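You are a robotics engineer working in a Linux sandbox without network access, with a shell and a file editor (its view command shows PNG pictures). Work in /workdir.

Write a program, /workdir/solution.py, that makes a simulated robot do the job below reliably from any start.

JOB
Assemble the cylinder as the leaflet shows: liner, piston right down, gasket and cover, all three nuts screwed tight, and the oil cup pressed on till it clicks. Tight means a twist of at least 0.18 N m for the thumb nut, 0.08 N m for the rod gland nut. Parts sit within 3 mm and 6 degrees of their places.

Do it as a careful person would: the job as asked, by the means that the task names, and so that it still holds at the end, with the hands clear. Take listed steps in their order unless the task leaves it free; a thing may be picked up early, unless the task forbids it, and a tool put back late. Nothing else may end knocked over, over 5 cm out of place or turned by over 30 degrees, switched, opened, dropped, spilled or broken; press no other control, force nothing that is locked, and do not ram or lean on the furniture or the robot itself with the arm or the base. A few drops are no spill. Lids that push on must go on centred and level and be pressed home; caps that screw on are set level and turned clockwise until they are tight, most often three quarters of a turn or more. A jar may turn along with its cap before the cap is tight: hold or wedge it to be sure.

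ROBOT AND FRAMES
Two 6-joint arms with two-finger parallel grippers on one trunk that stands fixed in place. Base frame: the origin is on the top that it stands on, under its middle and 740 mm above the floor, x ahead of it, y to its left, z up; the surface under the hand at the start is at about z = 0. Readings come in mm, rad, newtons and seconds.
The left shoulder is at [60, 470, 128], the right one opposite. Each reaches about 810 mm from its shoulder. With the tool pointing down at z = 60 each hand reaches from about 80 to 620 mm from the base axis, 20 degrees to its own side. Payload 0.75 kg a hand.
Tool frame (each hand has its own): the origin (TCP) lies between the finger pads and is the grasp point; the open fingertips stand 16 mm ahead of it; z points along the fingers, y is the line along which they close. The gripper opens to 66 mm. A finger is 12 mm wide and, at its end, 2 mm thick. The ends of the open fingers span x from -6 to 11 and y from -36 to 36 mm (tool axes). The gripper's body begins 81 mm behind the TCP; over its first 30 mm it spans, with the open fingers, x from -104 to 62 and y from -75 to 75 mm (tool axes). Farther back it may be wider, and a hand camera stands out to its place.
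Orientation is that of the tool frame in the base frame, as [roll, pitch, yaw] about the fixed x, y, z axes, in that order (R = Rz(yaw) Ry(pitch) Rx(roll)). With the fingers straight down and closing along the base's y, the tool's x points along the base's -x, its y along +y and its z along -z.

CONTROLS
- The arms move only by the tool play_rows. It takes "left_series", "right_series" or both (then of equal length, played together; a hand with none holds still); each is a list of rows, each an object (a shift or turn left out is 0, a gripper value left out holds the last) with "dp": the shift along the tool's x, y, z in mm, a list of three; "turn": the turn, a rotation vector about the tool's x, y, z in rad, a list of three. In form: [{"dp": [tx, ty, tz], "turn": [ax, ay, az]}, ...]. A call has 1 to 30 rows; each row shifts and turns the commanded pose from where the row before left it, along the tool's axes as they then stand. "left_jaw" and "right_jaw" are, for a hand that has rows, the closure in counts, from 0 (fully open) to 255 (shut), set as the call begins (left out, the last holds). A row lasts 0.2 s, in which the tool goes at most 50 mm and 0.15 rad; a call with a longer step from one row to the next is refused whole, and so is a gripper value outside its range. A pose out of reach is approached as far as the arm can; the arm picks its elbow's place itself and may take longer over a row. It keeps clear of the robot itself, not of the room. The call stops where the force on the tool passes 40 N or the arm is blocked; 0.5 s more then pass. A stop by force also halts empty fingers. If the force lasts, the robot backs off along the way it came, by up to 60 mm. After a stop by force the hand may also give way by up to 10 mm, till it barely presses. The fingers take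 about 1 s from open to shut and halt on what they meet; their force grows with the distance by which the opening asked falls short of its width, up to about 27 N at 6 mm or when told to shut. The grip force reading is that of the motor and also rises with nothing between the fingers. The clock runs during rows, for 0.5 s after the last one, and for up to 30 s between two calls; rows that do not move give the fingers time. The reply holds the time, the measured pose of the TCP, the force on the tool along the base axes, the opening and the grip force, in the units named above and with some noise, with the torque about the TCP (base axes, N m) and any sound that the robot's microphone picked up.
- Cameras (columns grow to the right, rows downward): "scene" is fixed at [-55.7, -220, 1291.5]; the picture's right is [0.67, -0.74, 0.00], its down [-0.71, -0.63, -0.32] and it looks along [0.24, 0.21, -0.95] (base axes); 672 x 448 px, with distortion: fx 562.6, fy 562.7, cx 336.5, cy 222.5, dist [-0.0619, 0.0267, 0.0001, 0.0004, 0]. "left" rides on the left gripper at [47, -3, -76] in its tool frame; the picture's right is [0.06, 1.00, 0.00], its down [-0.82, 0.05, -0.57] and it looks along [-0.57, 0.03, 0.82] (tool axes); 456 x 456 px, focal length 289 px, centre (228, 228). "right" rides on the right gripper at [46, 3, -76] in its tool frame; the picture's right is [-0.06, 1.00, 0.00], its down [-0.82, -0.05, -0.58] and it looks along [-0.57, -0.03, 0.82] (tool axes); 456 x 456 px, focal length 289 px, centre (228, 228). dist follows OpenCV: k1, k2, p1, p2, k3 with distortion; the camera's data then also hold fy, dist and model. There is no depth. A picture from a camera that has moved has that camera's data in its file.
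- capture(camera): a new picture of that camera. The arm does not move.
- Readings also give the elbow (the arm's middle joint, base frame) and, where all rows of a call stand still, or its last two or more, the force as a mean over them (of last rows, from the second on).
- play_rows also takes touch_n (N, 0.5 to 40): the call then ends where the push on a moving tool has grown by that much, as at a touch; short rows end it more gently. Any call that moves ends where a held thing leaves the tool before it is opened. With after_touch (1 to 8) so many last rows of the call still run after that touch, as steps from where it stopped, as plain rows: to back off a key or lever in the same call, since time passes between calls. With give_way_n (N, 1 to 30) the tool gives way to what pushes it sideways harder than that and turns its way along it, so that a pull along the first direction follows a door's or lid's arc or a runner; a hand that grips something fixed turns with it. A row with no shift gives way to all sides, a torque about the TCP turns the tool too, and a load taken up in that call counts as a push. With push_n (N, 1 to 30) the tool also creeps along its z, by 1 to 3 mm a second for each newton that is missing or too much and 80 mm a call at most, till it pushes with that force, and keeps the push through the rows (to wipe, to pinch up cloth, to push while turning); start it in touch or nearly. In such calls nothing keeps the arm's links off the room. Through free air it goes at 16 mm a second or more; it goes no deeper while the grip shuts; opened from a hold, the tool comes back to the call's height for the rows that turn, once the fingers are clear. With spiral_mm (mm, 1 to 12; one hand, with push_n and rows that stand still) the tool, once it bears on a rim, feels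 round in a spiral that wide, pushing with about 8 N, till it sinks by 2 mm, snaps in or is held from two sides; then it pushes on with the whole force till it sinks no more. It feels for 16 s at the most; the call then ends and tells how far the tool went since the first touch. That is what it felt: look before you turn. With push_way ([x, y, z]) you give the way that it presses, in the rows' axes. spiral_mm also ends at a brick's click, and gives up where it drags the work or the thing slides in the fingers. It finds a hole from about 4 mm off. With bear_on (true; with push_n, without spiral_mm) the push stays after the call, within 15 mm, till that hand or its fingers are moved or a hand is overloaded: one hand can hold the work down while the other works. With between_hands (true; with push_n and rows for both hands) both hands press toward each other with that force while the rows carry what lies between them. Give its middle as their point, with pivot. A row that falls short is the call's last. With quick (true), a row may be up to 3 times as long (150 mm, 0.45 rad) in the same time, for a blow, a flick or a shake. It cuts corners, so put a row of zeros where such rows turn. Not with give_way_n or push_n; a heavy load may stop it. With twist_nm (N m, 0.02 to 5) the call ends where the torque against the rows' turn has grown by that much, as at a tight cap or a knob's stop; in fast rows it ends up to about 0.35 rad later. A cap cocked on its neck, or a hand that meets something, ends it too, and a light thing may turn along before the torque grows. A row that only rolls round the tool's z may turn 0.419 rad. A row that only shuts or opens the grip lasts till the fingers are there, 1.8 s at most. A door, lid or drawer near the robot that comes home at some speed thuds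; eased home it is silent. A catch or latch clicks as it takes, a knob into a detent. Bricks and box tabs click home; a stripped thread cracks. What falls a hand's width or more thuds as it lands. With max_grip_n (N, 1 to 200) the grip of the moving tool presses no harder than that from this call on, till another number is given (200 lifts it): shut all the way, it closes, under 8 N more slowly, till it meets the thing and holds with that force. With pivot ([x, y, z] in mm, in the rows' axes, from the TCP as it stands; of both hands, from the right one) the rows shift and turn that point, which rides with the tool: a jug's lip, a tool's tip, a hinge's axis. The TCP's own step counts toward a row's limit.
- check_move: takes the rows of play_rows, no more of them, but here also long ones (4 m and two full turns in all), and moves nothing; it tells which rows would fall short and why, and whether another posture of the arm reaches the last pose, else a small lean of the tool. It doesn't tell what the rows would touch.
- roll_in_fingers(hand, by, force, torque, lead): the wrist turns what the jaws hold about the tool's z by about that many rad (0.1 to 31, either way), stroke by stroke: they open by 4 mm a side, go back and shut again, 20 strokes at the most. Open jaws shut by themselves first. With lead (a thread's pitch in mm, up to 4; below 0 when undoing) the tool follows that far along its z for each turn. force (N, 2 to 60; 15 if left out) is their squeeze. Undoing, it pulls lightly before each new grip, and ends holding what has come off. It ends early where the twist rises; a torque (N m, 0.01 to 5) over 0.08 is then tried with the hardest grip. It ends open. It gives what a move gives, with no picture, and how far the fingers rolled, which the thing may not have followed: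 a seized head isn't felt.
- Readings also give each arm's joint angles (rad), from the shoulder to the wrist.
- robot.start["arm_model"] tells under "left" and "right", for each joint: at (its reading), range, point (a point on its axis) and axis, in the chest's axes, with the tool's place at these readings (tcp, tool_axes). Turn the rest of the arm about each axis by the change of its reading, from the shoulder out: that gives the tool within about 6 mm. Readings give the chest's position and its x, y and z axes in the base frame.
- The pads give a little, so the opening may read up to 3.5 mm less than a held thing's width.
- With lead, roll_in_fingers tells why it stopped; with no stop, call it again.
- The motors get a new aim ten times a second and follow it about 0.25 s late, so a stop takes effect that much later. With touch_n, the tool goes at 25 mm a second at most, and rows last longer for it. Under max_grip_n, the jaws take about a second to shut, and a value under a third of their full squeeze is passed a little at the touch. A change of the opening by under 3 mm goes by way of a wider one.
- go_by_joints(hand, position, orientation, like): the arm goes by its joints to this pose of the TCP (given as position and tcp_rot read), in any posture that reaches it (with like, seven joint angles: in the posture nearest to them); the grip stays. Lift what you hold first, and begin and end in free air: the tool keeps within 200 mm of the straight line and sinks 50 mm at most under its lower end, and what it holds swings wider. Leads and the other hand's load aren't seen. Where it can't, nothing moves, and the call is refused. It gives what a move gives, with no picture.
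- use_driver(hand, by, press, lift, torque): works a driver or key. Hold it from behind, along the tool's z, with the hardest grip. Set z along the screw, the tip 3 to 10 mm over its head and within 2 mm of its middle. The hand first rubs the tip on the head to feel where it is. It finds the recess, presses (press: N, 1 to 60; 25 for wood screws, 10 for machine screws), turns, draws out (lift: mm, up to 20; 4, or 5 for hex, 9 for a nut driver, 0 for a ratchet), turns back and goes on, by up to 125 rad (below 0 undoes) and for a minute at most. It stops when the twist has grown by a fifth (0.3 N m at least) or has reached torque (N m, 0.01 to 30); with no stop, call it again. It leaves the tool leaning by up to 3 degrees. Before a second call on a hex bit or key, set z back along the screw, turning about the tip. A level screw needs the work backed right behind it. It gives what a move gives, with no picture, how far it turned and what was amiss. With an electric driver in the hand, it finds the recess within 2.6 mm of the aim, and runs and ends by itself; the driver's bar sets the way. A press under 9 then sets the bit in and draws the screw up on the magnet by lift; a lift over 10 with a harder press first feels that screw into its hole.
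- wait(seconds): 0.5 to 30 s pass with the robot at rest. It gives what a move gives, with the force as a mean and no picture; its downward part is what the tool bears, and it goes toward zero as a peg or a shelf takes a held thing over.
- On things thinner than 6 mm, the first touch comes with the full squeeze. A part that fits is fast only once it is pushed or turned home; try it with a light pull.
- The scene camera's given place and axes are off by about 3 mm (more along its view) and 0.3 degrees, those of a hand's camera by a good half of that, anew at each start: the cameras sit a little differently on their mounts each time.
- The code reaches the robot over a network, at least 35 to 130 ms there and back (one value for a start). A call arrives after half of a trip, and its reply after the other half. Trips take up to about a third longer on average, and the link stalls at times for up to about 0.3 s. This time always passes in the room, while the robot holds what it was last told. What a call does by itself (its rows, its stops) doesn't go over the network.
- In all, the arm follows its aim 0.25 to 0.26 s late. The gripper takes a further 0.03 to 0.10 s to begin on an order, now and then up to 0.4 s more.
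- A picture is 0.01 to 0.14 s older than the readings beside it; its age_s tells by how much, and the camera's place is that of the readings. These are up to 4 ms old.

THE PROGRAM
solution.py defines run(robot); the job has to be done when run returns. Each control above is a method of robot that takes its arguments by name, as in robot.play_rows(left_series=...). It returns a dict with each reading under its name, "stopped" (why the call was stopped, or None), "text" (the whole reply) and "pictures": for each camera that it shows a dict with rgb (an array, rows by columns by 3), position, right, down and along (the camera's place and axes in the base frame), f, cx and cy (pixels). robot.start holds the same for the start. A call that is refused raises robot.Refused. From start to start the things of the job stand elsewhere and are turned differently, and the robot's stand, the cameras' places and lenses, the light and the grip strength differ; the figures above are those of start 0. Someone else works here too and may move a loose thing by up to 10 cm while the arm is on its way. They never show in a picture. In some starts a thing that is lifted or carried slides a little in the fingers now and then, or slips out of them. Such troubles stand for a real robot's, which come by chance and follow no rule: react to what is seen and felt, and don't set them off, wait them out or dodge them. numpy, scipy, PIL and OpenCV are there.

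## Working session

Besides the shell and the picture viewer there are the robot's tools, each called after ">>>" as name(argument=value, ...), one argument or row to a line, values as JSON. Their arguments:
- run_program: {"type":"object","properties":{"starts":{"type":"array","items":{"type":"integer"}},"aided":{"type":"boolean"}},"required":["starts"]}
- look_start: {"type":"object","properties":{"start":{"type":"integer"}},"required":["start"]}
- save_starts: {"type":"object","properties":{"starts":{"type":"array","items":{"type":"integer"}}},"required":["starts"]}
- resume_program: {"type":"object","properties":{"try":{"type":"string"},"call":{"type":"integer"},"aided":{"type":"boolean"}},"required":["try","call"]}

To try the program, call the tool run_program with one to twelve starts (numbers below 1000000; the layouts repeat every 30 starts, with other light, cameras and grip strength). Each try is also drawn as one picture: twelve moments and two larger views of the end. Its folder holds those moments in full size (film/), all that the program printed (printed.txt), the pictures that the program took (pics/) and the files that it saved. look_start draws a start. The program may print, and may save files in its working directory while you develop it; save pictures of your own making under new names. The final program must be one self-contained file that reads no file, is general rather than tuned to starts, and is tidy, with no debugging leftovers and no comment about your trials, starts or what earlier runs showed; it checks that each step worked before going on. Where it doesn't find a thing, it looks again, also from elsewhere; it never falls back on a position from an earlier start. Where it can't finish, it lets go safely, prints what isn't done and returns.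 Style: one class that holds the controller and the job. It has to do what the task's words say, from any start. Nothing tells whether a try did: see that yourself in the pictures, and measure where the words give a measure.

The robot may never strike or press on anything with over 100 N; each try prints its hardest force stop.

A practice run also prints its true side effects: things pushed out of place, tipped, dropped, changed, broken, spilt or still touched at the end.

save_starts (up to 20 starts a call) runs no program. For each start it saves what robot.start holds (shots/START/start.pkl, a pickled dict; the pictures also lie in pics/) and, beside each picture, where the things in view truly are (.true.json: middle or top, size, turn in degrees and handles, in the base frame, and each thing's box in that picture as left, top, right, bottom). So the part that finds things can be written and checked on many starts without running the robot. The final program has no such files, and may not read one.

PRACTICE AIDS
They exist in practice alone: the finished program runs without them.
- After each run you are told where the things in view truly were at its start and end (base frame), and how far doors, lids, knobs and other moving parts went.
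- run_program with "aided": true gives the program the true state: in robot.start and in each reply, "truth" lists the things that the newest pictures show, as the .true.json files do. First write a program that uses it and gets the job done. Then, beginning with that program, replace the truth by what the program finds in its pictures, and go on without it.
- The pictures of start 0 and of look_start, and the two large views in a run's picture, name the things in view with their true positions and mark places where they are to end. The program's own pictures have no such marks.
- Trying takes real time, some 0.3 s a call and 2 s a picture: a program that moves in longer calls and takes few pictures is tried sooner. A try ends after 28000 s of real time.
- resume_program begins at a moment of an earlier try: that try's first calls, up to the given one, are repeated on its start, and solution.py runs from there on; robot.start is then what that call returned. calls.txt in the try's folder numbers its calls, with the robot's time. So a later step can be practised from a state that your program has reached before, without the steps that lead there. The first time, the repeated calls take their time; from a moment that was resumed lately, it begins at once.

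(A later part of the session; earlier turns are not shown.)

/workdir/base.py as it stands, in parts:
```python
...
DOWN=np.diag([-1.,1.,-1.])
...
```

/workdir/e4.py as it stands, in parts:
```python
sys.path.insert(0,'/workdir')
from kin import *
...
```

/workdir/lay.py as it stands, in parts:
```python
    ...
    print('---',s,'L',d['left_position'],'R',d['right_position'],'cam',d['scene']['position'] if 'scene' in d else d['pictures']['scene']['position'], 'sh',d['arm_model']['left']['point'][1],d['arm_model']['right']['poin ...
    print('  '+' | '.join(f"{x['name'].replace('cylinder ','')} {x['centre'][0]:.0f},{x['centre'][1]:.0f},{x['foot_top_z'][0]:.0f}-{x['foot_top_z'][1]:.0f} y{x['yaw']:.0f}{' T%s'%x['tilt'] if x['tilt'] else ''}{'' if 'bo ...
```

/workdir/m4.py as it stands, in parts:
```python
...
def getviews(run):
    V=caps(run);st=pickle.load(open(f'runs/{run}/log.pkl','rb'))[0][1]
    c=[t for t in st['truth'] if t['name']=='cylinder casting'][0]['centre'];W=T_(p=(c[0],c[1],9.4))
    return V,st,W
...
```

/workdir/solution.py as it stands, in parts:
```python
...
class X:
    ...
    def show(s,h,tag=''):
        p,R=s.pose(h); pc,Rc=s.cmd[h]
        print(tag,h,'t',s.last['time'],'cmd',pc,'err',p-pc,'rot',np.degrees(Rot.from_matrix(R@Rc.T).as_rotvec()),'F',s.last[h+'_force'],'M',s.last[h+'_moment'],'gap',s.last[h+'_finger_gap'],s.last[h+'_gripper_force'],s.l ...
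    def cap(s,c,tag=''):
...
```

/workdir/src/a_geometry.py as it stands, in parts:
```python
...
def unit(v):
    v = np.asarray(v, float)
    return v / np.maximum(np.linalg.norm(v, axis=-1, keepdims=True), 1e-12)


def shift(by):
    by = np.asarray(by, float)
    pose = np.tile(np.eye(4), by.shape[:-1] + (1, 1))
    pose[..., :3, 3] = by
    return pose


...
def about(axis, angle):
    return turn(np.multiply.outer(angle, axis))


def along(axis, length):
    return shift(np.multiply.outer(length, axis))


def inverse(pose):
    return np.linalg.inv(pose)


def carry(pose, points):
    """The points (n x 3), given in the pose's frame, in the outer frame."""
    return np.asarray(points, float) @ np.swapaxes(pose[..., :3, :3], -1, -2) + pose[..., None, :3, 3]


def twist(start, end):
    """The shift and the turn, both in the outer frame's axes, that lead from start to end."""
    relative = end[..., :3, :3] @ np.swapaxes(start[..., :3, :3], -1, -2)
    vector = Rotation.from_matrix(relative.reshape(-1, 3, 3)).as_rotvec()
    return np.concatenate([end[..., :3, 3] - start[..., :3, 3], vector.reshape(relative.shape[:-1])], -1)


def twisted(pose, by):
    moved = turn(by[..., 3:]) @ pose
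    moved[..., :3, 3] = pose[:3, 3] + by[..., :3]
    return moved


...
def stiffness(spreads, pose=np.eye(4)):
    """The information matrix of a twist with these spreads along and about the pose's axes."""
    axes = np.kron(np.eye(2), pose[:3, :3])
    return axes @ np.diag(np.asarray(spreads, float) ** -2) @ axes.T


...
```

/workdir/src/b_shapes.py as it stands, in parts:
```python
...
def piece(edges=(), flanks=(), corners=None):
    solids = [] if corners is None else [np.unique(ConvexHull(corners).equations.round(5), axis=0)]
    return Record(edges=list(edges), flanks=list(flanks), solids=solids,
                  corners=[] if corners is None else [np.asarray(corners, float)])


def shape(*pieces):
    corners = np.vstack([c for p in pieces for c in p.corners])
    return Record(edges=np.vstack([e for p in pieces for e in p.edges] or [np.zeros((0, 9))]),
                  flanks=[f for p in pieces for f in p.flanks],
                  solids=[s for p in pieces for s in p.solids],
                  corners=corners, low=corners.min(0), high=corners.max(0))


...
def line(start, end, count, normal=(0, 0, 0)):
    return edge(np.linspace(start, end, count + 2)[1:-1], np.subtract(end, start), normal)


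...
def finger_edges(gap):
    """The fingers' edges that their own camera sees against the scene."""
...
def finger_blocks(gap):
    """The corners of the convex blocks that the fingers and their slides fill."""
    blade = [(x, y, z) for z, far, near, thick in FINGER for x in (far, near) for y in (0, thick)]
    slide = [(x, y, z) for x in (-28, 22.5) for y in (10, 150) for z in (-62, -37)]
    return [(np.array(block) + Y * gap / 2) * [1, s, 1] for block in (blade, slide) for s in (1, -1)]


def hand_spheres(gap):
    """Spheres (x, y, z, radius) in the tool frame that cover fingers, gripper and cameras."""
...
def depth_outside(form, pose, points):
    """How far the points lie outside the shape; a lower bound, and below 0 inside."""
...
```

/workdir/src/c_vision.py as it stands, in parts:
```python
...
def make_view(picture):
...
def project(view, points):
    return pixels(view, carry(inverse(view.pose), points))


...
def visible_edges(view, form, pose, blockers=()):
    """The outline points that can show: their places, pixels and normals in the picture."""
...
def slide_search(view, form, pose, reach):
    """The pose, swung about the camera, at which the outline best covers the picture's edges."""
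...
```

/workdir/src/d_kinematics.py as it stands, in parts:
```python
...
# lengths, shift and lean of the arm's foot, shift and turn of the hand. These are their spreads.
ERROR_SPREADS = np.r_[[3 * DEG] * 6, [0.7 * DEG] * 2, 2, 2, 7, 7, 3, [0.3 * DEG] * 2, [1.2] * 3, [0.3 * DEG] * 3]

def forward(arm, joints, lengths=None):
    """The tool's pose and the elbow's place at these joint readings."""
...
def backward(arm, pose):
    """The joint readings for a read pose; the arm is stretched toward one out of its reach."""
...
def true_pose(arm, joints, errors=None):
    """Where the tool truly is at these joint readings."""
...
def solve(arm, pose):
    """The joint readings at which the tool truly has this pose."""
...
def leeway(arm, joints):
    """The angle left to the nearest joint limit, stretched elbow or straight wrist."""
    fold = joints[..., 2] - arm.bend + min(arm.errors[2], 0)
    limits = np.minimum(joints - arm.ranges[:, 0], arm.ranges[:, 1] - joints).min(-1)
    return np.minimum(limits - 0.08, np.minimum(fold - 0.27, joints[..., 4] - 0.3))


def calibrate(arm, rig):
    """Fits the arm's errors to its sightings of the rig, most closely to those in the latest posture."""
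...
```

```bash
cd /workdir && cat > src/e_parts.py <<'EOF'
# ---------------------------------------------------------------------------- the parts

def part(name, form, seat, entry, width, grip, bite, release=0.0, round_=True, leans=(0, 10, 20, 30, 40)):
    """seat: its place on the casting; entry: the height at which it begins to go in; width, grip: the
    span and height at which it is held, bite: how far the fingertips reach past that; release: how far
    above its seat the fingers must let go; leans: the tool's angles to its axis for fitting it."""
    return Record(name=name, form=form, seat=np.array(seat, float), entry=entry, width=width, grip=grip, bite=bite,
                  release=release, round=round_, leans=np.array(leans) * DEG, pose=None, fitted=False)


def parts_list():
    return [part("liner", LINER, (0, 0, 14), 70.1, 37.7, 49, 7, release=19),
            part("piston", PISTON, (0, 0, 14), 70.1, 8, 88, 8),
            part("gasket", GASKET, (0, 0, 70.1), 87.2, 56, 1, 4.5, release=7, round_=False),
            part("cover", COVER, (0, 0, 72.1), 113.5, 56, 3.8, 3, round_=False),
            part("thumb nut", THUMB_NUT, (*STUDS[0], 78.8), 87.2, 25.4, 19, 6, leans=[0]),
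            part("thumb nut", THUMB_NUT, (*STUDS[1], 78.8), 87.2, 25.4, 19, 6, leans=[0]),
            part("gland nut", GLAND_NUT, (0, 0, 89.2), 113.5, 24.2, 9, 6, leans=[0]),
            part("oil cup", OIL_CUP, (*NIPPLE, 47.3), 56.9, 19.5, 22, 7, leans=(0, 10, 20))]


def grasps(item, lean, yaws):
    """Tool poses in the part's frame: leaning from its axis, with the fingers closing across it."""
    pad = (0 if len(item.leans) == 1 else 1.5, 0, FINGERTIP - item.bite)
    return along(Z, item.grip) @ about(Z, yaws) @ about(Y, -lean) @ DOWN @ shift(np.negative(pad))


def jaw_counts(gap):
    return int(np.clip(round(255 * (1 - gap / FULL_GAP)), 0, 255))


EOF
cat > src/f_class.py <<'EOF'
class CylinderAssembly:
    """The controller of both arms and the job."""

    def __init__(self, robot):
        self.robot = robot
        self.parts = parts_list()
        self.rig = None
        self.leaflet = None
        self.random = np.random.default_rng(0)
        self.arms = [self.make_arm(side, robot.start) for side in ("left", "right")]
        self.note(robot.start)
        for arm in self.arms:
            self.find_mount(arm, robot.start["pictures"][arm.side])

    # ------------------------------------------------------------------------ moving

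    @staticmethod
    def make_arm(side, start):
        model = start["arm_model"][side]
        points = np.array([*np.array(model["point"])[[1, 3, 5]], model["tcp"]])
        upper = points[1] - points[0]
        sense = np.sign(model["axis"][0][2])
        return Record(side=side, shoulder=points[0] + start["chest position"],
                      lengths=np.linalg.norm(np.diff(points, axis=0), axis=1),
                      bend=np.arctan2(upper @ np.cross(model["axis"][1], Z), upper[2]) - model["at"][1],
                      senses=np.array([sense, 1, 1, sense, 1, sense]), ranges=np.array(model["range"])[JOINTS],
                      errors=np.zeros(len(ERROR_SPREADS)), doubts=np.diag(ERROR_SPREADS), sightings=[],
                      lag=np.zeros(6), held=None, grip=None)

    def note(self, reply):
        """Takes over the readings of a reply."""
        for arm in self.arms:
            pose = shift(reply[f"{arm.side}_position"])
            pose[:3, :3] = Rotation.from_euler("xyz", reply[f"{arm.side}_tcp_rot"]).as_matrix()
            arm.joints = backward(arm, pose)
            arm.gap = reply[f"{arm.side}_finger_gap"]
            arm.force = np.array(reply[f"{arm.side}_force"])
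        return reply

    @staticmethod
    def tool(arm):
        return true_pose(arm, arm.joints)

    def follow(self, arm, path, gap=None, rest=2, **options):
        """Plays a path of joint readings, leading each joint by its friction; tells why it stopped."""
        if gap is not None:
            options[f"{arm.side}_jaw"] = jaw_counts(gap)
        for first in range(0, len(path), 30 - rest):
            part_of_path = path[first:first + 30 - rest]
            start, lag = arm.joints, arm.lag
            aims = [start + lag]
            for before, joints in zip([start, *part_of_path], part_of_path):
                lag = np.clip(lag + 12 * (joints - before), -DEAD_BAND, DEAD_BAND)
                aims.append(joints + lag)
            poses = forward(arm, np.array(aims))[0]
            rows = [{"dp": step[:3].tolist(), "turn": step[3:].tolist()}
                    for step in twist(np.eye(4), inverse(poses[:-1]) @ poses[1:])]
            reply = self.note(self.robot.play_rows(
                **{f"{arm.side}_series": rows + [{"dp": [0, 0, 0]}] * rest}, **options))
            if reply["stopped"] or "out of reach" in reply["text"]:
                arm.lag = np.zeros(6)
                return reply["stopped"] or "out of reach"
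            arm.lag = np.where(abs(arm.joints - start) > 0.001, lag,
                               np.clip(aims[-1] - arm.joints, -DEAD_BAND, DEAD_BAND))
        return None

    def glide(self, arm, pose, pace=12.0, **options):
        """Moves the tool along a straight line, by about pace mm a row."""
        start = self.tool(arm)
        by = twist(start, pose)
        count = int(np.ceil(max(np.linalg.norm(by[:3]) / pace, np.linalg.norm(by[3:]) / 0.08, 1)))
        path = solve(arm, twisted(start, np.outer(np.arange(1, count + 1) / count, by)))
        return self.follow(arm, path, **options)

    def settle(self, arm, pose, within=0.25, point=(0, 0, 0)):
        """Brings the tool to a pose in free air, judged at a point of the tool frame."""
        for _ in range(7):
            miss = twist(self.tool(arm) @ shift(point), pose @ shift(point))
            if np.linalg.norm(miss[:3] * [1, 1, 0.4]) < within and np.linalg.norm(miss[3:]) < within / 50:
                return
            if self.glide(arm, pose, pace=6):
                return

    def set_gap(self, arm, gap, **options):
        self.note(self.robot.play_rows(**{f"{arm.side}_series": [{"dp": [0, 0, 0]}] * 2,
                                          f"{arm.side}_jaw": jaw_counts(gap)}, **options))

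    def fixtures(self):
        fixed = [(POST, np.eye(4))]
        if self.rig is not None:
            fixed += [(form, self.rig) for form in (BOARD, PEDESTAL, CASTING)]
        if self.leaflet is not None:
            fixed.append((LEAFLET, self.leaflet))
        return fixed

    def standing(self, but=None):
        """The shapes and poses of the parts that are known and not in a hand."""
        return [(item.form, item.pose) for item in self.parts
                if item.pose is not None and item is not but and all(arm.held is not item for arm in self.arms)]

    def clearance(self, arm, joints, gap, load=None, but=None):
        """The least distance of hand, forearm and load (a shape and its pose in the tool) from anything."""
        tools = true_pose(arm, joints)
        spheres = hand_spheres(gap)
        if load is not None:
            spheres = np.vstack([spheres, np.pad(carry(load[1], load[0].corners[::2]), ((0, 0), (0, 1)))])
        points = carry(tools, spheres[:, :3])
        forearm = np.linspace(points[:, len(hand_spheres(gap)) - 1], forward(arm, joints)[1], 5, axis=1)[:, 1:]
        points = np.concatenate([points, forearm], 1)
        radii = np.r_[spheres[:, 3], [45] * 4]
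        flat = points.reshape(-1, 3)
        distance = flat[:, 2].copy()
        for form, pose in self.fixtures() + self.standing(but):
            distance = np.minimum(distance, depth_outside(form, pose, flat))
        return (distance.reshape(len(joints), -1) - radii).min(1)

    def travel(self, arm, goal, gap=None):
        """Takes the arm to these joint readings on the shortest way found that is clear."""
        load = (arm.held.form, arm.grip) if arm.held else None
        width = arm.gap if gap is None else max(gap, arm.gap)
        ends = np.array([arm.joints, goal])
        needed = np.minimum(self.clearance(arm, ends, width, load) - 1.5, 22)
        routes = [ends]
        for spread in np.geomspace(0.05, 0.6, 150):
            stops = np.sort(self.random.uniform(0.05, 0.95, self.random.integers(1, 3)))[:, None]
            noise = self.random.normal([0, -0.8, 0.2, 0, 0, 0], [0.5, 0.6, 0.8, 0.3, 0.8, 0.3], (len(stops), 6))
            routes.append(np.vstack([ends[0], ends[0] + stops * (ends[1] - ends[0]) + spread * noise, ends[1]]))
        for route in sorted(routes, key=lambda r: np.linalg.norm(np.diff(r, axis=0) * [6, 6, 4, 2, 2, 1], axis=1).sum()):
            if (leeway(arm, route[1:-1]) < 0).any():
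                continue
            fine = np.vstack([np.linspace(a, b, 41)[1:] for a, b in zip(route, route[1:])])
            poses = forward(arm, np.vstack([ends[:1], fine]))[0]
            steps = twist(poses[:-1], poses[1:])
            lengths = np.maximum(np.linalg.norm(steps[:, :3], axis=1), 290 * np.linalg.norm(steps[:, 3:], axis=1))
            gone = np.r_[0, np.cumsum(lengths + 1e-6)]

            def at(marks):
                return np.stack([np.interp(marks, gone, column) for column in np.vstack([ends[:1], fine]).T], 1)

            marks = np.linspace(0, gone[-1], int(gone[-1] / 12) + 2)
            wanted = np.minimum(np.minimum(needed[0] + 0.12 * marks, needed[1] + 0.12 * marks[::-1]), 22)
            if (self.clearance(arm, at(marks), width, load) >= wanted).all():
                count = int(gone[-1] / 32) + 1
                speeds = np.r_[0.4, np.ones(count), 0.6, 0.25] if count > 1 else np.ones(2)
                return self.follow(arm, at(np.cumsum(speeds) / speeds.sum() * gone[-1]), gap)
        return "no clear way"

    # ------------------------------------------------------------------------ looking

    def find_mount(self, arm, picture):
        """Finds where the hand's camera sits from where the fingers show in its picture."""
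        view = make_view(picture)
        arm.read_mount = view.pose = inverse(forward(arm, arm.joints)[0]) @ view.pose
        fingers = fit([view], [finger_edges(arm.gap)], np.eye(4), stiffness([5] * 3 + [1e-4] * 3), (12, 6, 3, 2))
        arm.mount = inverse(fingers.pose) @ view.pose

    def look(self, arm):
        """A picture from the hand, which also serves to correct the arm's readings."""
        view = make_view(self.robot.capture(camera=arm.side)["pictures"][arm.side])
        joints = backward(arm, view.pose @ inverse(arm.read_mount))
        arm.lag = np.clip(arm.lag + arm.joints - joints, -DEAD_BAND, DEAD_BAND)
        arm.joints = joints
        view.pose = arm.mount
        covered = np.zeros(view.free.shape, np.uint8)
        for block in finger_blocks(arm.gap):
            cv2.fillConvexPoly(covered, cv2.convexHull(project(view, block).round().astype(np.int32)), 1)
        view.free = cv2.dilate(covered, np.ones((5, 5))) == 0
        view.pose = self.tool(arm) @ arm.mount
        if self.rig is not None:
            self.gauge(arm, view)
        return view

    def gauge(self, arm, view):
        doubts = twist(self.rig, true_pose(arm, arm.joints, arm.errors + arm.doubts) @ arm.mount
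                       @ inverse(view.pose) @ self.rig)
        prior = np.linalg.inv(4 * doubts.T @ doubts + np.diag([0.6 ** 2] * 3 + [0.003 ** 2] * 3))
        blockers = self.standing() + ([(arm.held.form, self.tool(arm) @ arm.grip)] if arm.held else [])
        start, reaches = self.rig, (6, 4, 2.5) if len(arm.sightings) > 3 else (12, 8, 5, 3, 2.5)
        if not arm.sightings:
            start = fit([view], [CASTING], slide_search(view, CASTING, start, 60), prior, (10, 6)).pose
        found = fit([view], [CASTING, BOARD], start, prior, reaches, blockers, anchor=self.rig)
        view.gauge = found
        if found.score > 0.55 and found.count > (30 if arm.sightings else 200):
            arm.sightings.append(Record(joints=arm.joints, seen=inverse(view.pose) @ found.pose, scatter=np.linalg.inv(
                found.information / 3 + stiffness([100] * 3 + [1] * 3))))
            calibrate(arm, self.rig)
            view.pose = self.tool(arm) @ arm.mount

    def see_grip(self, arm, view):
        """Measures how the held part sits in the fingers; tells how well it was seen."""
        item = arm.held
        close = Record(**{**vars(view), "pose": arm.mount, "free": np.ones_like(view.free), "blockers": [
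            (shape(*(piece(corners=block) for block in finger_blocks(arm.gap))), np.eye(4))]})
        held_at = along(Z, item.grip)
        spreads = [2, 0.3, 2, 0.6 * DEG, 3 * DEG, 1.5 * DEG]
        into = np.eye(6)
        into[:3, 3:] = -np.cross(arm.grip[:3, :3] @ held_at[:3, 3], np.eye(3)).T
        found = fit([close], [item.form], arm.grip, into.T @ stiffness(spreads) @ into, (8, 5, 3, 2.5))
        return found

    # ------------------------------------------------------------------------ planning

    def strain(self, arm, poses, gap, load=None, but=None, room=1.5):
        """A cost for each series of tool poses (... x n x 4 x 4), infinite if it cannot be taken."""
        joints = solve(arm, poses.reshape(-1, 4, 4)).reshape(-1, poses.shape[-3], 6)
        free = leeway(arm, joints).min(1)
        free[abs(np.diff(joints, axis=1)).max((1, 2), initial=0) > 1.2] = -1
        cost = np.full(len(joints), np.inf)
        if (free > 0).any():
            able = joints[free > 0]
            clear = self.clearance(arm, able.reshape(-1, 6), gap, load, but).reshape(len(able), -1).min(1)
            cost[free > 0] = np.where(clear > room, 3 * np.exp(-free[free > 0] / 0.12) + 2 * np.exp(-clear / 4)
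                                      + 0.15 * (able[:, 0, [3, 5]] ** 2).sum(1), np.inf)
        return cost.reshape(poses.shape[:-3])

    def pick_poses(self, item, lean):
        """The tool poses from which a part may be taken at this lean, and the grips they give."""
        yaws = np.arange(36) * 10 * DEG if item.round else np.array([0, np.pi])
        return item.pose @ grasps(item, lean, yaws)

    def best_pick(self, arm, item, lean):
        tools = self.pick_poses(item, lean)
        ways = np.stack([tools @ along(Z, -back) for back in (0, 20, STAND_OFF)] + [along(Z, LIFT) @ tools], 1)
        cost = self.strain(arm, ways, open_gap(item), but=item)
        return cost.min(), tools[cost.argmin()]

    def best_put(self, arm, item, place, grip, heights):
        """The cost and the part's pose for putting it at a place, turned as suits the arm best."""
        yaws = np.arange(36) * 10 * DEG if item.round else np.array([0, np.pi])
        poses = place @ about(Z, yaws)
        tools = poses @ inverse(grip)
        ways = np.stack([along(Z, height) @ tools for height in heights], 1)
        cost = self.strain(arm, ways, min(item.width + 8, FULL_GAP), but=item, room=0.5)
        return cost.min(), poses[cost.argmin()]

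    def seat(self, item):
        return self.rig @ shift(item.seat)

    def fit_heights(self, item):
        return item.release, (item.release + item.entry - item.seat[2]) / 2 + 5, item.entry - item.seat[2] + HOVER

    def plan_direct(self, item):
        plans = []
        for arm, lean in itertools.product(self.arms, item.leans):
            grip = inverse(grasps(item, lean, 0))
            put = self.best_put(arm, item, self.seat(item), grip, self.fit_heights(item))[0]
            if put < np.inf:
                pick, tool = self.best_pick(arm, item, lean)
                plans.append(Record(cost=pick + 2 * put + 1.5 * lean, arm=arm, tool=tool, lean=lean))
        return min(plans, key=lambda plan: plan.cost, default=Record(cost=np.inf))


STAND_OFF = 55.0
LIFT = 35.0
HOVER = 12.0


def open_gap(item):
    return min(item.width + 22, FULL_GAP)


# The leaflet's frame lies under the middle of its lower edge; the sheet leans back along x.
LEAFLET = shape(piece([line((0, -210, 0), (0, 210, 0), 40), line((134, -210, 265), (134, 210, 265), 40),
                       *[line((0, y, 0), (134, y, 265), 30) for y in (-210, 210)]],
                      corners=[(x, y, z) for y in (-210, 210) for x, z in ((0, 0), (134, 265), (193, 0))]))
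EOF
cat > build.py <<'EOF'
import glob
open('/workdir/core.py','w').write(''.join(open(f).read() for f in sorted(glob.glob('/workdir/src/*.py'))))
EOF
cat > dev.py <<'EOF'
import sys,pickle,time,json
sys.path.insert(0,'/workdir')
from core import *
import core
np.set_printoptions(precision=2,suppress=True,linewidth=170)
NAMES={'cylinder liner':'liner','piston':'piston','cover gasket':'gasket','cylinder cover':'cover','thumb nut':'thumb nut','rod gland nut':'gland nut','oil cup':'oil cup'}
def draw(view,items,scale=2,crop=None,flip=True,text=''):
    im=cv2.resize(view.rgb[...,::-1],None,fx=scale,fy=scale,interpolation=cv2.INTER_CUBIC)
    for k,(form,pose) in enumerate(items):
        for u in visible_edges(view,form,pose,[it for j,it in enumerate(items) if j!=k])[1]:
            cv2.circle(im,tuple(((u+.5)*scale*16-8).astype(int)),11,(0,255,0) if k else (255,0,255),-1,cv2.LINE_AA,4)
    if crop is not None:
        c=(np.clip(project(view,[crop[0]])[0],crop[1],np.array(view.free.shape[::-1])-crop[1])*scale).astype(int);r=int(crop[1]*scale);im=im[c[1]-r:c[1]+r,c[0]-r:c[0]+r]
    im=im[::-1,::-1].copy() if flip else im
    cv2.putText(im,text,(3,14),0,0.5,(0,255,255),1);return im
def tw(x): return '[%s | %s]'%(' '.join('%.2f'%v for v in x[:3]),' '.join('%.2f'%v for v in x[3:]/DEG))
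def load_truth(job,things):
    nuts=0
    for t in things:
        c=np.array(t['centre'])
        if t['name']=='cylinder casting': job.rig=shift([c[0],c[1],9])
        elif t['name']=='leaflet': job.leaflet=shift([c[0],c[1],0])@about(Z,(t['yaw']+90)*DEG)@along(X,-96.5)
        elif t['name'] in NAMES:
            its=[p for p in job.parts if p.name==NAMES[t['name']]];it=its[0]
            if len(its)>1: it=its[nuts];nuts+=1
            it.pose=shift([c[0],c[1],t['foot_top_z'][0]])@about(Z,(t['yaw']+90)*DEG)
def saved_truth(n):
    out={}
    for cam in('scene','left','right'):
        for f in __import__('glob').glob(f'/workdir/shots/{n%30}/pics/*{cam}.true.json'):
            for t in json.load(open(f))['things']: out[(t['name'],tuple(t['centre']))]=t
    return list(out.values())
EOF
python3 build.py && cat > t1.py <<'EOF'
from dev import *
for n in range(30):
    st=pickle.load(open(f'shots/{n}/start.pkl','rb'));t=time.time()
    job=CylinderAssembly(Record(start=st));tr=saved_truth(n);load_truth(job,tr)
    if job.rig is None:
        g=job.parts[2].pose;job.rig=shift([g[0,3]+40,g[1,3]-245,9])
    s=''
    for it in job.parts:
        if it.pose is None: s+=' ?';continue
        p=job.plan_direct(it);s+=' %s:'%it.name[:3]+('--' if p.cost==np.inf else '%s%d(%.1f)'%(p.arm.side[0],round(p.lean/DEG),p.cost))
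    print(n,job.rig[:2,3],s,'%.1fs'%(time.time()-t),job.arms[0].mount[:3,3],job.arms[1].mount[:3,3])
EOF
python3 t1.py
```

```text
0 [285. -30.]  lin:l10(1.8) pis:l10(0.6) gas:-- cov:-- thu:r0(0.4) thu:r0(0.2) gla:r0(1.0) oil:r0(1.2) 4.5s [ 42.14  -1.43 -73.87] [ 46.84   4.02 -77.17]
1 [185. -80.]  lin:r0(1.3) pis:r10(0.3) gas:-- cov:-- thu:r0(0.2) thu:r0(0.3) gla:r0(1.0) oil:r0(1.0) 4.7s [ 47.49  -1.21 -76.84] [ 44.98   2.62 -77.  ]
2 [335.  20.]  lin:l0(1.4) pis:l10(0.3) gas:-- cov:-- thu:-- thu:r0(0.4) gla:-- oil:r0(1.0) 3.8s [ 46.3   -2.88 -81.9 ] [ 47.08   3.4  -77.04]
3 [235. -30.]  lin:l0(1.5) pis:r10(0.5) gas:-- cov:-- thu:r0(0.3) thu:r0(0.2) gla:r0(1.0) oil:r0(0.9) 4.6s [ 47.08  -3.47 -76.24] [ 44.17   3.37 -76.49]
4 [285. -30.]  lin:l10(1.8) pis:l10(0.6) gas:-- cov:-- thu:r0(0.4) thu:r0(0.2) gla:r0(1.2) oil:r0(0.8) 4.3s [ 48.89  -2.81 -79.06] [ 45.72   2.   -76.81]
5 [185.  70.]  lin:l0(1.2) pis:l0(0.1) gas:-- cov:-- thu:l0(0.4) thu:r0(0.3) gla:l0(1.1) oil:r0(1.3) 4.8s [ 44.11  -2.25 -72.44] [ 43.7    1.85 -73.75]
6 [335. -80.]  lin:r10(1.9) pis:l30(1.0) gas:-- cov:-- thu:r0(0.3) thu:r0(0.2) gla:r0(1.0) oil:r0(0.7) 3.3s [ 45.83  -2.95 -76.57] [ 44.04   4.85 -73.92]
7 [185.  70.]  lin:l0(1.2) pis:l0(0.1) gas:-- cov:-- thu:l0(0.6) thu:r0(0.3) gla:-- oil:r0(1.3) 4.5s [ 46.78  -2.22 -77.07] [ 47.35   3.45 -79.02]
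8 [285. -30.]  lin:l10(1.8) pis:l10(0.5) gas:-- cov:-- thu:r0(0.4) thu:r0(0.2) gla:r0(1.0) oil:r0(0.8) 4.5s [ 46.88  -3.08 -75.99] [ 47.68   3.13 -86.05]
9 [235. -30.]  lin:l0(1.5) pis:l10(0.4) gas:-- cov:-- thu:r0(0.3) thu:r0(0.2) gla:r0(1.3) oil:r0(0.9) 4.5s [ 46.93  -2.2  -77.42] [ 41.9    3.23 -73.23]
10 [185.  20.]  lin:l0(1.2) pis:l0(0.1) gas:-- cov:-- thu:r0(0.8) thu:r0(0.2) gla:-- oil:r0(2.2) 4.8s [ 46.05  -4.15 -76.79] [ 46.24   2.44 -75.92]
11 [335. -30.]  lin:l10(2.1) pis:l20(0.6) gas:-- cov:-- thu:r0(1.7) thu:r0(0.2) gla:r0(1.1) oil:r0(0.8) 4.0s [ 44.66  -2.1  -75.83] [ 45.81   3.18 -75.46]
12 [235.  20.]  lin:l0(1.2) pis:l0(0.1) gas:-- cov:-- thu:r0(3.0) thu:r0(0.2) gla:r0(1.1) oil:r0(1.0) 5.0s [ 44.78  -2.02 -76.39] [ 45.9    1.61 -78.92]
13 [285. -30.]  lin:l10(1.8) pis:l10(0.5) gas:-- cov:-- thu:r0(0.4) thu:r0(0.2) gla:r0(1.0) oil:r0(0.8) 4.6s [ 45.53  -5.29 -77.57] [ 45.15   2.56 -77.59]
14 [185.  70.]  lin:l0(1.2) pis:l0(0.0) gas:-- cov:-- thu:l0(0.3) thu:r0(0.3) gla:r0(5.0) oil:r0(1.3) 4.5s [ 43.23  -3.69 -73.54] [ 44.63   3.52 -72.49]
15 [235. -30.]  lin:l0(1.5) pis:l10(0.4) gas:-- cov:-- thu:r0(0.3) thu:r0(0.2) gla:r0(1.0) oil:r0(0.9) 4.7s [ 45.1   -1.74 -77.91] [ 46.5    3.92 -73.44]
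16 [235.  20.]  lin:l0(1.2) pis:l0(0.1) gas:-- cov:-- thu:l0(2.7) thu:r0(0.2) gla:r0(1.1) oil:r0(1.9) 5.1s [ 45.06  -1.91 -74.69] [ 45.24   3.19 -77.11]
17 [185. -30.]  lin:l0(1.3) pis:l10(0.3) gas:-- cov:-- thu:r0(0.2) thu:r0(0.2) gla:r0(1.0) oil:r0(1.0) 4.8s [ 46.13  -2.84 -78.47] [ 44.4    1.04 -76.67]
18 [235. -30.]  lin:l0(1.5) pis:l10(0.3) gas:-- cov:-- thu:r0(0.3) thu:r0(0.2) gla:r0(1.0) oil:r0(0.9) 4.8s [ 44.57  -0.87 -71.93] [ 45.34   1.84 -76.75]
19 [235.  70.]  lin:l0(1.2) pis:l0(0.1) gas:-- cov:-- thu:l0(0.4) thu:r0(0.4) gla:l0(1.2) oil:r10(1.6) 4.3s [ 47.1   -2.96 -78.24] [ 45.1    1.72 -76.77]
20 [185. -30.]  lin:l0(1.3) pis:l10(0.3) gas:-- cov:-- thu:r0(0.3) thu:r0(0.2) gla:r0(1.4) oil:r0(1.0) 4.8s [ 45.33  -4.05 -73.28] [ 45.43   3.58 -79.73]
21 [235.  20.]  lin:l0(1.2) pis:l0(0.2) gas:-- cov:-- thu:r0(3.0) thu:r0(0.2) gla:r0(1.1) oil:r0(1.3) 4.8s [ 47.22  -3.5  -76.99] [ 48.22   1.53 -73.2 ]
22 [235. -30.]  lin:l0(1.5) pis:l10(0.4) gas:-- cov:-- thu:r0(0.3) thu:r0(0.2) gla:r0(1.0) oil:r0(0.9) 4.5s [ 44.54  -3.24 -76.44] [ 43.67   2.89 -76.1 ]
23 [185. -80.]  lin:r0(1.4) pis:l20(0.6) gas:-- cov:-- thu:r0(0.2) thu:r0(0.3) gla:r0(1.0) oil:r0(1.3) 4.3s [ 46.03  -2.58 -74.58] [ 46.14   2.33 -78.35]
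24 [185.  70.]  lin:l0(1.2) pis:l0(0.1) gas:-- cov:-- thu:l0(0.4) thu:r0(0.3) gla:r0(5.9) oil:r10(2.0) 4.6s [ 46.96  -2.18 -76.39] [ 46.37   2.86 -75.16]
25 [285.  70.]  lin:l0(1.2) pis:l0(0.1) gas:-- cov:-- thu:-- thu:r0(1.1) gla:-- oil:r10(1.8) 3.9s [ 47.11  -1.75 -75.83] [ 44.52   0.92 -74.08]
26 [185. -30.]  lin:l0(1.3) pis:l10(0.3) gas:-- cov:-- thu:r0(0.2) thu:r0(0.3) gla:r0(1.0) oil:r0(1.1) 5.5s [ 45.26  -1.94 -72.89] [ 45.49   3.55 -75.87]
27 [235.  70.]  lin:l0(1.2) pis:l0(0.1) gas:-- cov:-- thu:l0(0.3) thu:r0(0.4) gla:-- oil:r10(1.6) 4.3s [ 44.12  -1.81 -71.71] [ 47.75   4.83 -76.65]
28 [235.  70.]  lin:l0(1.2) pis:l0(0.1) gas:-- cov:-- thu:l0(0.3) thu:r0(0.4) gla:-- oil:r10(1.6) 4.0s [ 46.01  -2.77 -77.99] [ 43.5    4.43 -76.05]
29 [185. -30.]  lin:l0(1.3) pis:l10(0.3) gas:-- cov:-- thu:r0(0.2) thu:r0(0.3) gla:r0(1.0) oil:r0(1.0) 4.9s [ 47.77  -3.53 -78.12] [ 46.23   4.17 -77.72]
```

```bash
cd /workdir && python3 - <<'EOF'
import re
s=open('src/e_parts.py').read()
a=s.index('def grasps');b=s.index('def jaw_counts')
s=s[:a]+'''def grasps(item, lean, yaws):
    """Tool poses in the part's frame: leaning from its axis, with the fingers closing across it."""
    leaning = about(Y, -lean) @ DOWN
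    corners = [(FINGER[k, side], 0, FINGER[k, 0]) for k, side in ((1, 1), (0, 1), (0, 2), (1, 2))]
    rim = carry(leaning, np.vstack([np.linspace(a, b, 80) for a, b in zip(corners, corners[1:])]))
    level = rim[:, 2].min() + item.bite
    touching = rim[rim[:, 2] <= level, 0]
    middle = 0 if item.screws and lean == 0 else (touching.min() + touching.max()) / 2
    return about(Z, np.add(yaws, np.pi / 2)) @ shift([-middle, 0, item.grip - level]) @ leaning


'''+s[b:]
s=s.replace('round=round_,','round=round_, screws="nut" in name,').replace('113.5, 56, 3.8, 3,','113.5, 56, 4.5, 2.7,')
open('src/e_parts.py','w').write(s)
s=open('src/d_kinematics.py').read()
s=s.replace('[3 * DEG] * 6,','[DEG] * 3, [3 * DEG] * 3,')
open('src/d_kinematics.py','w').write(s)
s=open('src/f_class.py').read()
s=s.replace('''    def seat(self, item):''','''    def viewpoint(self, arm, point, distance, steep=45 * DEG, unlike=(), yaw=None):
        """Joint readings from which the hand's camera sees a point, if possible from a new side."""
        yaws, leans = (grid.ravel() for grid in np.meshgrid(np.arange(24) * 15 * DEG, np.arange(-25, 40, 12) * DEG))
        aim = arm.mount[:3, 3] + distance * np.array([-0.5, 0, 0.866])
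        tools = shift(point) @ about(Z, yaws) @ about(Y, -leans) @ DOWN @ shift(-aim)
        cost = self.strain(arm, tools[:, None], FULL_GAP, room=20) + 2 * (leans + 30 * DEG - steep) ** 2
        eyes = (tools @ arm.mount)[:, :3, 3]
        for eye in unlike:
            cost += 3 * np.exp(-np.linalg.norm(unit(eyes - point) - unit(eye - point), axis=1) / 0.4)
        if yaw is not None: cost += 5 * (1 - np.cos(yaws - yaw))
        return solve(arm, tools[cost.argmin()]) if cost.min() < np.inf else None

    def park(self, arm):
        side = np.sign(arm.shoulder[1])
        return self.travel(arm, backward(arm, shift(arm.shoulder + [200, -side * 40, 100])
                                         @ about(Z, -side * 0.4) @ DOWN), FULL_GAP)

    def seat(self, item):''')
open('src/f_class.py','w').write(s)
EOF
python3 build.py && python3 t1.py | cut -c1-150 | awk 'NR%3==1' && cat > e6.py <<'EOF'
from dev import *
class J(CylinderAssembly):
    n=0
    def note(s,r):
        s.reply=r;return super().note(r)
    def say(s,arm,tag,target=None):
        print('%6.1f %-10s'%(s.reply['time'],tag),tw(twist(target,s.tool(arm))) if target is not None else '','F',arm.force,'gap',arm.gap,s.reply[arm.side+'_gripper_force'],(s.reply['stopped'] or '')[:60])
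    def snap(s,arm,tag,items=None,crop=None):
        v=s.look(arm);s.n+=1
        its=[(a.held.form,s.tool(a)@a.grip) for a in s.arms if a.held]+[(CASTING,s.rig)]+s.standing()
        cv2.imwrite(f'd{s.n:02d}.png',draw(v,its,2,crop,text=tag));pickle.dump(v,open(f'v{s.n:02d}.pkl','wb'))
        print('   look',s.n,tag,'score %.2f n %d'%(v.gauge.score,v.gauge.count),tw(twist(s.rig,v.gauge.pose)));return v
    def calib(s,arm,k=4):
        eyes=[]
        for i in range(k):
            q=s.viewpoint(arm,s.rig[:3,3]+[0,0,40],260 if i==0 else 200,unlike=eyes);print(s.travel(arm,q,66))
            eyes.append(s.snap(arm,'cal').pose[:3,3])
        print(arm.errors[:8]/DEG,arm.errors[8:13],arm.errors[15:18])
    def take(s,arm,it,lean):
        c,tool=s.best_pick(arm,it,lean);rel=inverse(it.pose)@tool
        print(it.name,c,s.travel(arm,solve(arm,tool@along(Z,-STAND_OFF)),66));v=s.snap(arm,'pre')
        f=fit([v],[it.form],it.pose,stiffness([5,5,.4,.005,.005,.1]),(12,6,3,2.5));print('   part %.2f'%f.score,f.count,tw(twist(it.pose,f.pose)));it.pose=f.pose
        tool=it.pose@rel
        s.glide(arm,tool@along(Z,-18),gap=open_gap(it));s.say(arm,'near',tool@along(Z,-18));s.settle(arm,tool@along(Z,-18),.5);s.say(arm,'settled',tool@along(Z,-18))
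        s.glide(arm,tool,4);s.say(arm,'at',tool);s.settle(arm,tool,.4);s.say(arm,'settled',tool)
        s.set_gap(arm,0);s.say(arm,'shut',tool);arm.held=it;arm.grip=inverse(s.tool(arm))@it.pose
        s.glide(arm,along(Z,LIFT)@tool,6);s.say(arm,'lift',along(Z,LIFT)@tool)
        s.grip(arm,'lifted')
    def grip(s,arm,tag):
        v=s.snap(arm,tag);f=s.see_grip(arm,v);print('   grip %.2f'%f.score,f.count,tw(twist(arm.grip,f.pose)),np.sqrt(np.diag(np.linalg.inv(f.information+stiffness([5,5,5,.1,.1,.1]))))[:3]);arm.grip=f.pose
    def put(s,arm,it,obs):
        hs=s.fit_heights(it);c,pose=s.best_put(arm,it,s.seat(it),arm.grip,hs)
        T=lambda h:along(Z,h)@pose@inverse(arm.grip)
        print('put',c,s.travel(arm,solve(arm,T(hs[2]))));s.say(arm,'hover',T(hs[2]));s.grip(arm,'hover')
        e=hs[2]-HOVER
        s.glide(arm,T(e+6),3);s.say(arm,'e+6',T(e+6));s.settle(arm,T(e+5),.25,arm.grip[:3,3]);s.say(arm,'settled',T(e+5));s.grip(arm,'e+5');s.settle(arm,T(e+4),.25,arm.grip[:3,3]);s.say(arm,'settled',T(e+4))
        v=s.snap(obs,'obs',crop=(pose[:3,3]+Z*e,110));f=fit([v],[it.form],s.tool(arm)@arm.grip,stiffness([1,1,1,.03,.03,.03]));print('   obs sees %.2f'%f.score,tw(twist(along(Z,e+4)@pose,f.pose)))
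        for h in [e-4,e-10]+[hs[0]]:
            if h<hs[0]: continue
            r=s.glide(arm,T(h),1.5,touch_n=6);s.say(arm,'down %.0f'%h,T(h))
            if r: break
        s.snap(obs,'down',crop=(pose[:3,3]+Z*e,110))
        s.set_gap(arm,min(66,it.width+8));s.say(arm,'open');arm.held=None;it.pose=pose
        s.glide(arm,along(Z,15)@s.tool(arm),5);s.glide(arm,s.tool(arm)@along(Z,-30),gap=66);v=s.snap(arm,'after');s.snap(obs,'after',crop=(pose[:3,3]+Z*e,110))
def run(robot):
    j=J(robot);load_truth(j,saved_truth(0));L,R=j.arms
    print(j.park(R));j.calib(L);j.park(L);j.calib(R,3)
    print(j.travel(R,j.viewpoint(R,j.rig[:3,3]+[0,0,75],240,steep=70*DEG,yaw=90*DEG)))
    for it,lean in zip(j.parts[:4],(10,10,20,20)):
        j.take(L,it,lean*DEG);j.put(L,it,R)
EOF
echo "import sys; sys.path.insert(0,'/workdir')
from e6 import run" > solution.py
```

```text
0 [285. -30.]  lin:l10(1.5) pis:l10(0.6) gas:l10(2.2) cov:l10(3.2) thu:r0(0.4) thu:r0(0.2) gla:r0(1.0) oil:r0(1.3) 4.6s [ 42.14  -1.43 -73.87] [ 46.84
3 [235. -30.]  lin:l0(1.5) pis:r10(0.5) gas:l0(1.9) cov:l10(3.1) thu:r0(0.3) thu:r0(0.2) gla:r0(1.0) oil:r0(0.9) 4.8s [ 47.08  -3.47 -76.24] [ 44.17  
6 [335. -80.]  lin:r10(1.6) pis:l30(1.0) gas:l20(3.2) cov:l30(4.6) thu:r0(0.3) thu:r0(0.2) gla:r0(1.0) oil:r0(0.8) 3.7s [ 45.83  -2.95 -76.57] [ 44.04
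9 [235. -30.]  lin:l0(1.5) pis:l10(0.4) gas:l0(1.9) cov:-- thu:r0(0.3) thu:r0(0.2) gla:r0(1.3) oil:r0(1.0) 4.8s [ 46.93  -2.2  -77.42] [ 41.9    3.23 
12 [235.  20.]  lin:l0(1.2) pis:l0(0.1) gas:l0(1.8) cov:l0(3.0) thu:r0(3.0) thu:r0(0.2) gla:r0(1.1) oil:r0(1.0) 5.1s [ 44.78  -2.02 -76.39] [ 45.9    
15 [235. -30.]  lin:l0(1.5) pis:l10(0.4) gas:l0(1.9) cov:l10(3.2) thu:r0(0.3) thu:r0(0.2) gla:r0(1.0) oil:r0(1.0) 4.9s [ 45.1   -1.74 -77.91] [ 46.5  
18 [235. -30.]  lin:l0(1.5) pis:l10(0.4) gas:l0(1.9) cov:l10(3.2) thu:r0(0.3) thu:r0(0.2) gla:r0(1.0) oil:r0(1.0) 5.1s [ 44.57  -0.87 -71.93] [ 45.34 
21 [235.  20.]  lin:l0(1.2) pis:l0(0.2) gas:l0(1.8) cov:-- thu:r0(3.0) thu:r0(0.2) gla:r0(1.1) oil:r0(1.3) 4.9s [ 47.22  -3.5  -76.99] [ 48.22   1.53 
24 [185.  70.]  lin:l0(1.2) pis:l0(0.1) gas:l0(1.9) cov:l0(2.8) thu:l0(0.4) thu:r0(0.3) gla:r0(5.9) oil:r10(2.1) 4.6s [ 46.96  -2.18 -76.39] [ 46.37  
27 [235.  70.]  lin:l0(1.2) pis:l0(0.1) gas:l0(1.9) cov:l0(3.2) thu:l0(0.3) thu:r0(0.4) gla:-- oil:r10(1.7) 4.4s [ 44.12  -1.81 -71.71] [ 47.75   4.83
```

```bash
cd /workdir && sed -i 's/240,steep=70\*DEG,yaw=90\*DEG/290,steep=70*DEG,yaw=60*DEG/' e6.py
```

```text
(no output)
```

>>> run_program(
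  starts=[0],
  aided=true,
)

```text
start 0: the program ran to its end; ended at 277 s after 196 calls; force stops 0; side effects: none; picture: runs/009_start0/film.png
truly, at the start (base frame, mm): cylinder liner middle [275.0, 88.0, 37.0], turned -18.0 degrees; piston middle [435.0, 108.0, 50.0], turned 26.0 degrees; cover gasket middle [245.0, 215.0, 22.0], turned -90.0 degrees; cylinder cover middle [378.0, 234.0, 22.0], turned 94.0 degrees; thumb nut middle [276.0, -134.0, 22.0], turned 110.0 degrees; thumb nut middle [264.0, -235.0, 22.0], turned 104.0 degrees; rod gland nut middle [337.0, -139.0, 17.0], turned 152.0 degrees; oil cup middle [429.0, -202.0, 16.0], turned -124.0 degrees; cylinder casting middle [285.0, -30.0, 53.0], turned -90.0 degrees; cylinder board middle [300.0, -30.0, 11.0], turned -90.0 degrees; leaflet middle [571.0, -15.0, 133.0], turned -90.0 degrees
truly, at the end (base frame, mm): cylinder liner middle [285.0, -30.0, 51.0], turned -23.0 degrees; piston middle [285.0, -30.0, 73.0], turned 3.0 degrees; cover gasket middle [285.0, -32.0, 97.0], turned -90.0 degrees; cylinder cover middle [285.0, -30.0, 110.0], turned 90.0 degrees; thumb nut middle [276.0, -134.0, 22.0], turned 110.0 degrees; thumb nut middle [264.0, -235.0, 22.0], turned 104.0 degrees; rod gland nut middle [337.0, -139.0, 17.0], turned 152.0 degrees; oil cup middle [429.0, -202.0, 16.0], turned -124.0 degrees; cylinder casting middle [285.0, -30.0, 53.0], turned -90.0 degrees; cylinder board middle [300.0, -30.0, 11.0], turned -90.0 degrees; leaflet middle [571.0, -15.0, 133.0], turned -90.0 degrees
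 obs sees 0.77 [1.44 0.47 -0.41 | -1.48 -0.09 -3.92]
 220.2 down 13    [0.87 -1.58 4.09 | -0.52 0.08 0.08] F [ 3.2 -4.9  1.6] gap 54.8 26.7 stopped in row 7 (left hand): the force on the tool changed 
   look 29 down score 0.79 n 420 [-0.09 -0.25 0.28 | -0.03 0.02 -0.04]
 221.7 open        F [ 0.6 -2.5  1.3] gap 63.5 0.0 
   look 30 after score 0.72 n 208 [-0.01 -0.01 -0.21 | -0.04 -0.06 0.03]
   look 31 after score 0.83 n 355 [-0.06 -0.18 0.20 | 0.02 0.00 -0.03]
cover 1.6403484703874973 None
   look 32 pre score 0.83 n 284 [-0.12 0.61 -0.12 | 0.12 -0.14 0.00]
   part 0.88 149 [0.50 0.05 -0.09 | -0.10 -0.08 -0.43]
 231.4 near       [0.62 0.22 2.20 | -0.14 -0.51 0.00] F [1.8 0.4 4.6] gap 63.5 0.1 
 238.5 settled    [0.21 -0.32 0.18 | 0.08 -0.12 -0.07] F [ 1.  -0.6 -4.8] gap 63.5 0.0 
 240.5 at         [1.35 -0.42 2.04 | -0.27 -0.31 0.10] F [ 1.2 -0.6  4. ] gap 63.5 0.2 
 242.9 settled    [0.22 0.25 -0.36 | -0.32 0.16 -0.18] F [-0.1 -0.5  2.9] gap 63.5 0.2 
 244.1 shut       [0.70 0.47 -0.47 | -0.26 0.05 -0.08] F [-2.7  2.5  5.4] gap 55.3 27.0 
 246.3 lift       [-2.95 0.37 -6.35 | 1.05 0.87 -0.00] F [ 0.4 -0.1 -9.9] gap 55.3 26.7 
   look 33 lifted score 0.84 n 227 [-0.11 -0.31 0.09 | 0.05 -0.13 -0.02]
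   grip 0.80 151 [0.09 0.63 -0.62 | -0.15 -0.00 -0.25] [0.07 0.05 0.11]
put 0.8054546934299804 None
 251.0 hover      [2.34 1.54 3.54 | 0.22 -1.35 0.02] F [-6.2 11.7 -4.7] gap 55.3 26.9 
   look 34 hover score 0.85 n 104 [0.17 0.05 -0.18 | -0.08 0.25 -0.02]
   grip 0.84 153 [-0.08 0.12 0.09 | 0.12 0.02 0.15] [0.06 0.05 0.1 ]
 253.2 e+6        [1.87 -1.09 1.15 | -0.20 -0.41 -0.04] F [ 0.6 -1.7  2.6] gap 55.3 26.9 
 261.5 settled    [0.01 -0.13 0.52 | -0.18 0.24 -0.14] F [  5.6 -10.5  -1.5] gap 55.3 26.6 
   look 35 e+5 score 0.83 n 102 [-0.12 -0.01 0.24 | 0.02 -0.02 0.03]
   grip 0.83 153 [0.21 -0.07 -0.28 | 0.20 0.06 -0.21] [0.06 0.05 0.1 ]
 270.2 settled    [0.02 1.67 -0.22 | 0.37 -0.02 -0.30] F [-5.   8.9 -6.6] gap 55.3 27.0 
   look 36 obs score 0.83 n 361 [0.01 -0.15 0.13 | -0.01 -0.01 -0.08]
   obs sees 0.83 [0.26 1.92 -0.88 | -1.02 -1.08 -2.77]
 271.7 down 37    [1.38 0.01 8.09 | -0.10 -0.32 -0.28] F [ 1.8 -2.5 -0.1] gap 55.3 26.8 stopped in row 3 (left hand): the force on the tool changed 
   look 37 down score 0.84 n 361 [0.00 -0.14 0.11 | -0.02 0.01 -0.06]
 273.2 open        F [ 3.1 -6.5  1.9] gap 64.3 0.1 
   look 38 after score 0.77 n 175 [-0.02 -0.05 -0.61 | -0.12 0.01 -0.03]
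   look 39 after score 0.82 n 345 [-0.01 -0.09 0.04 | -0.04 0.01 -0.04]
```

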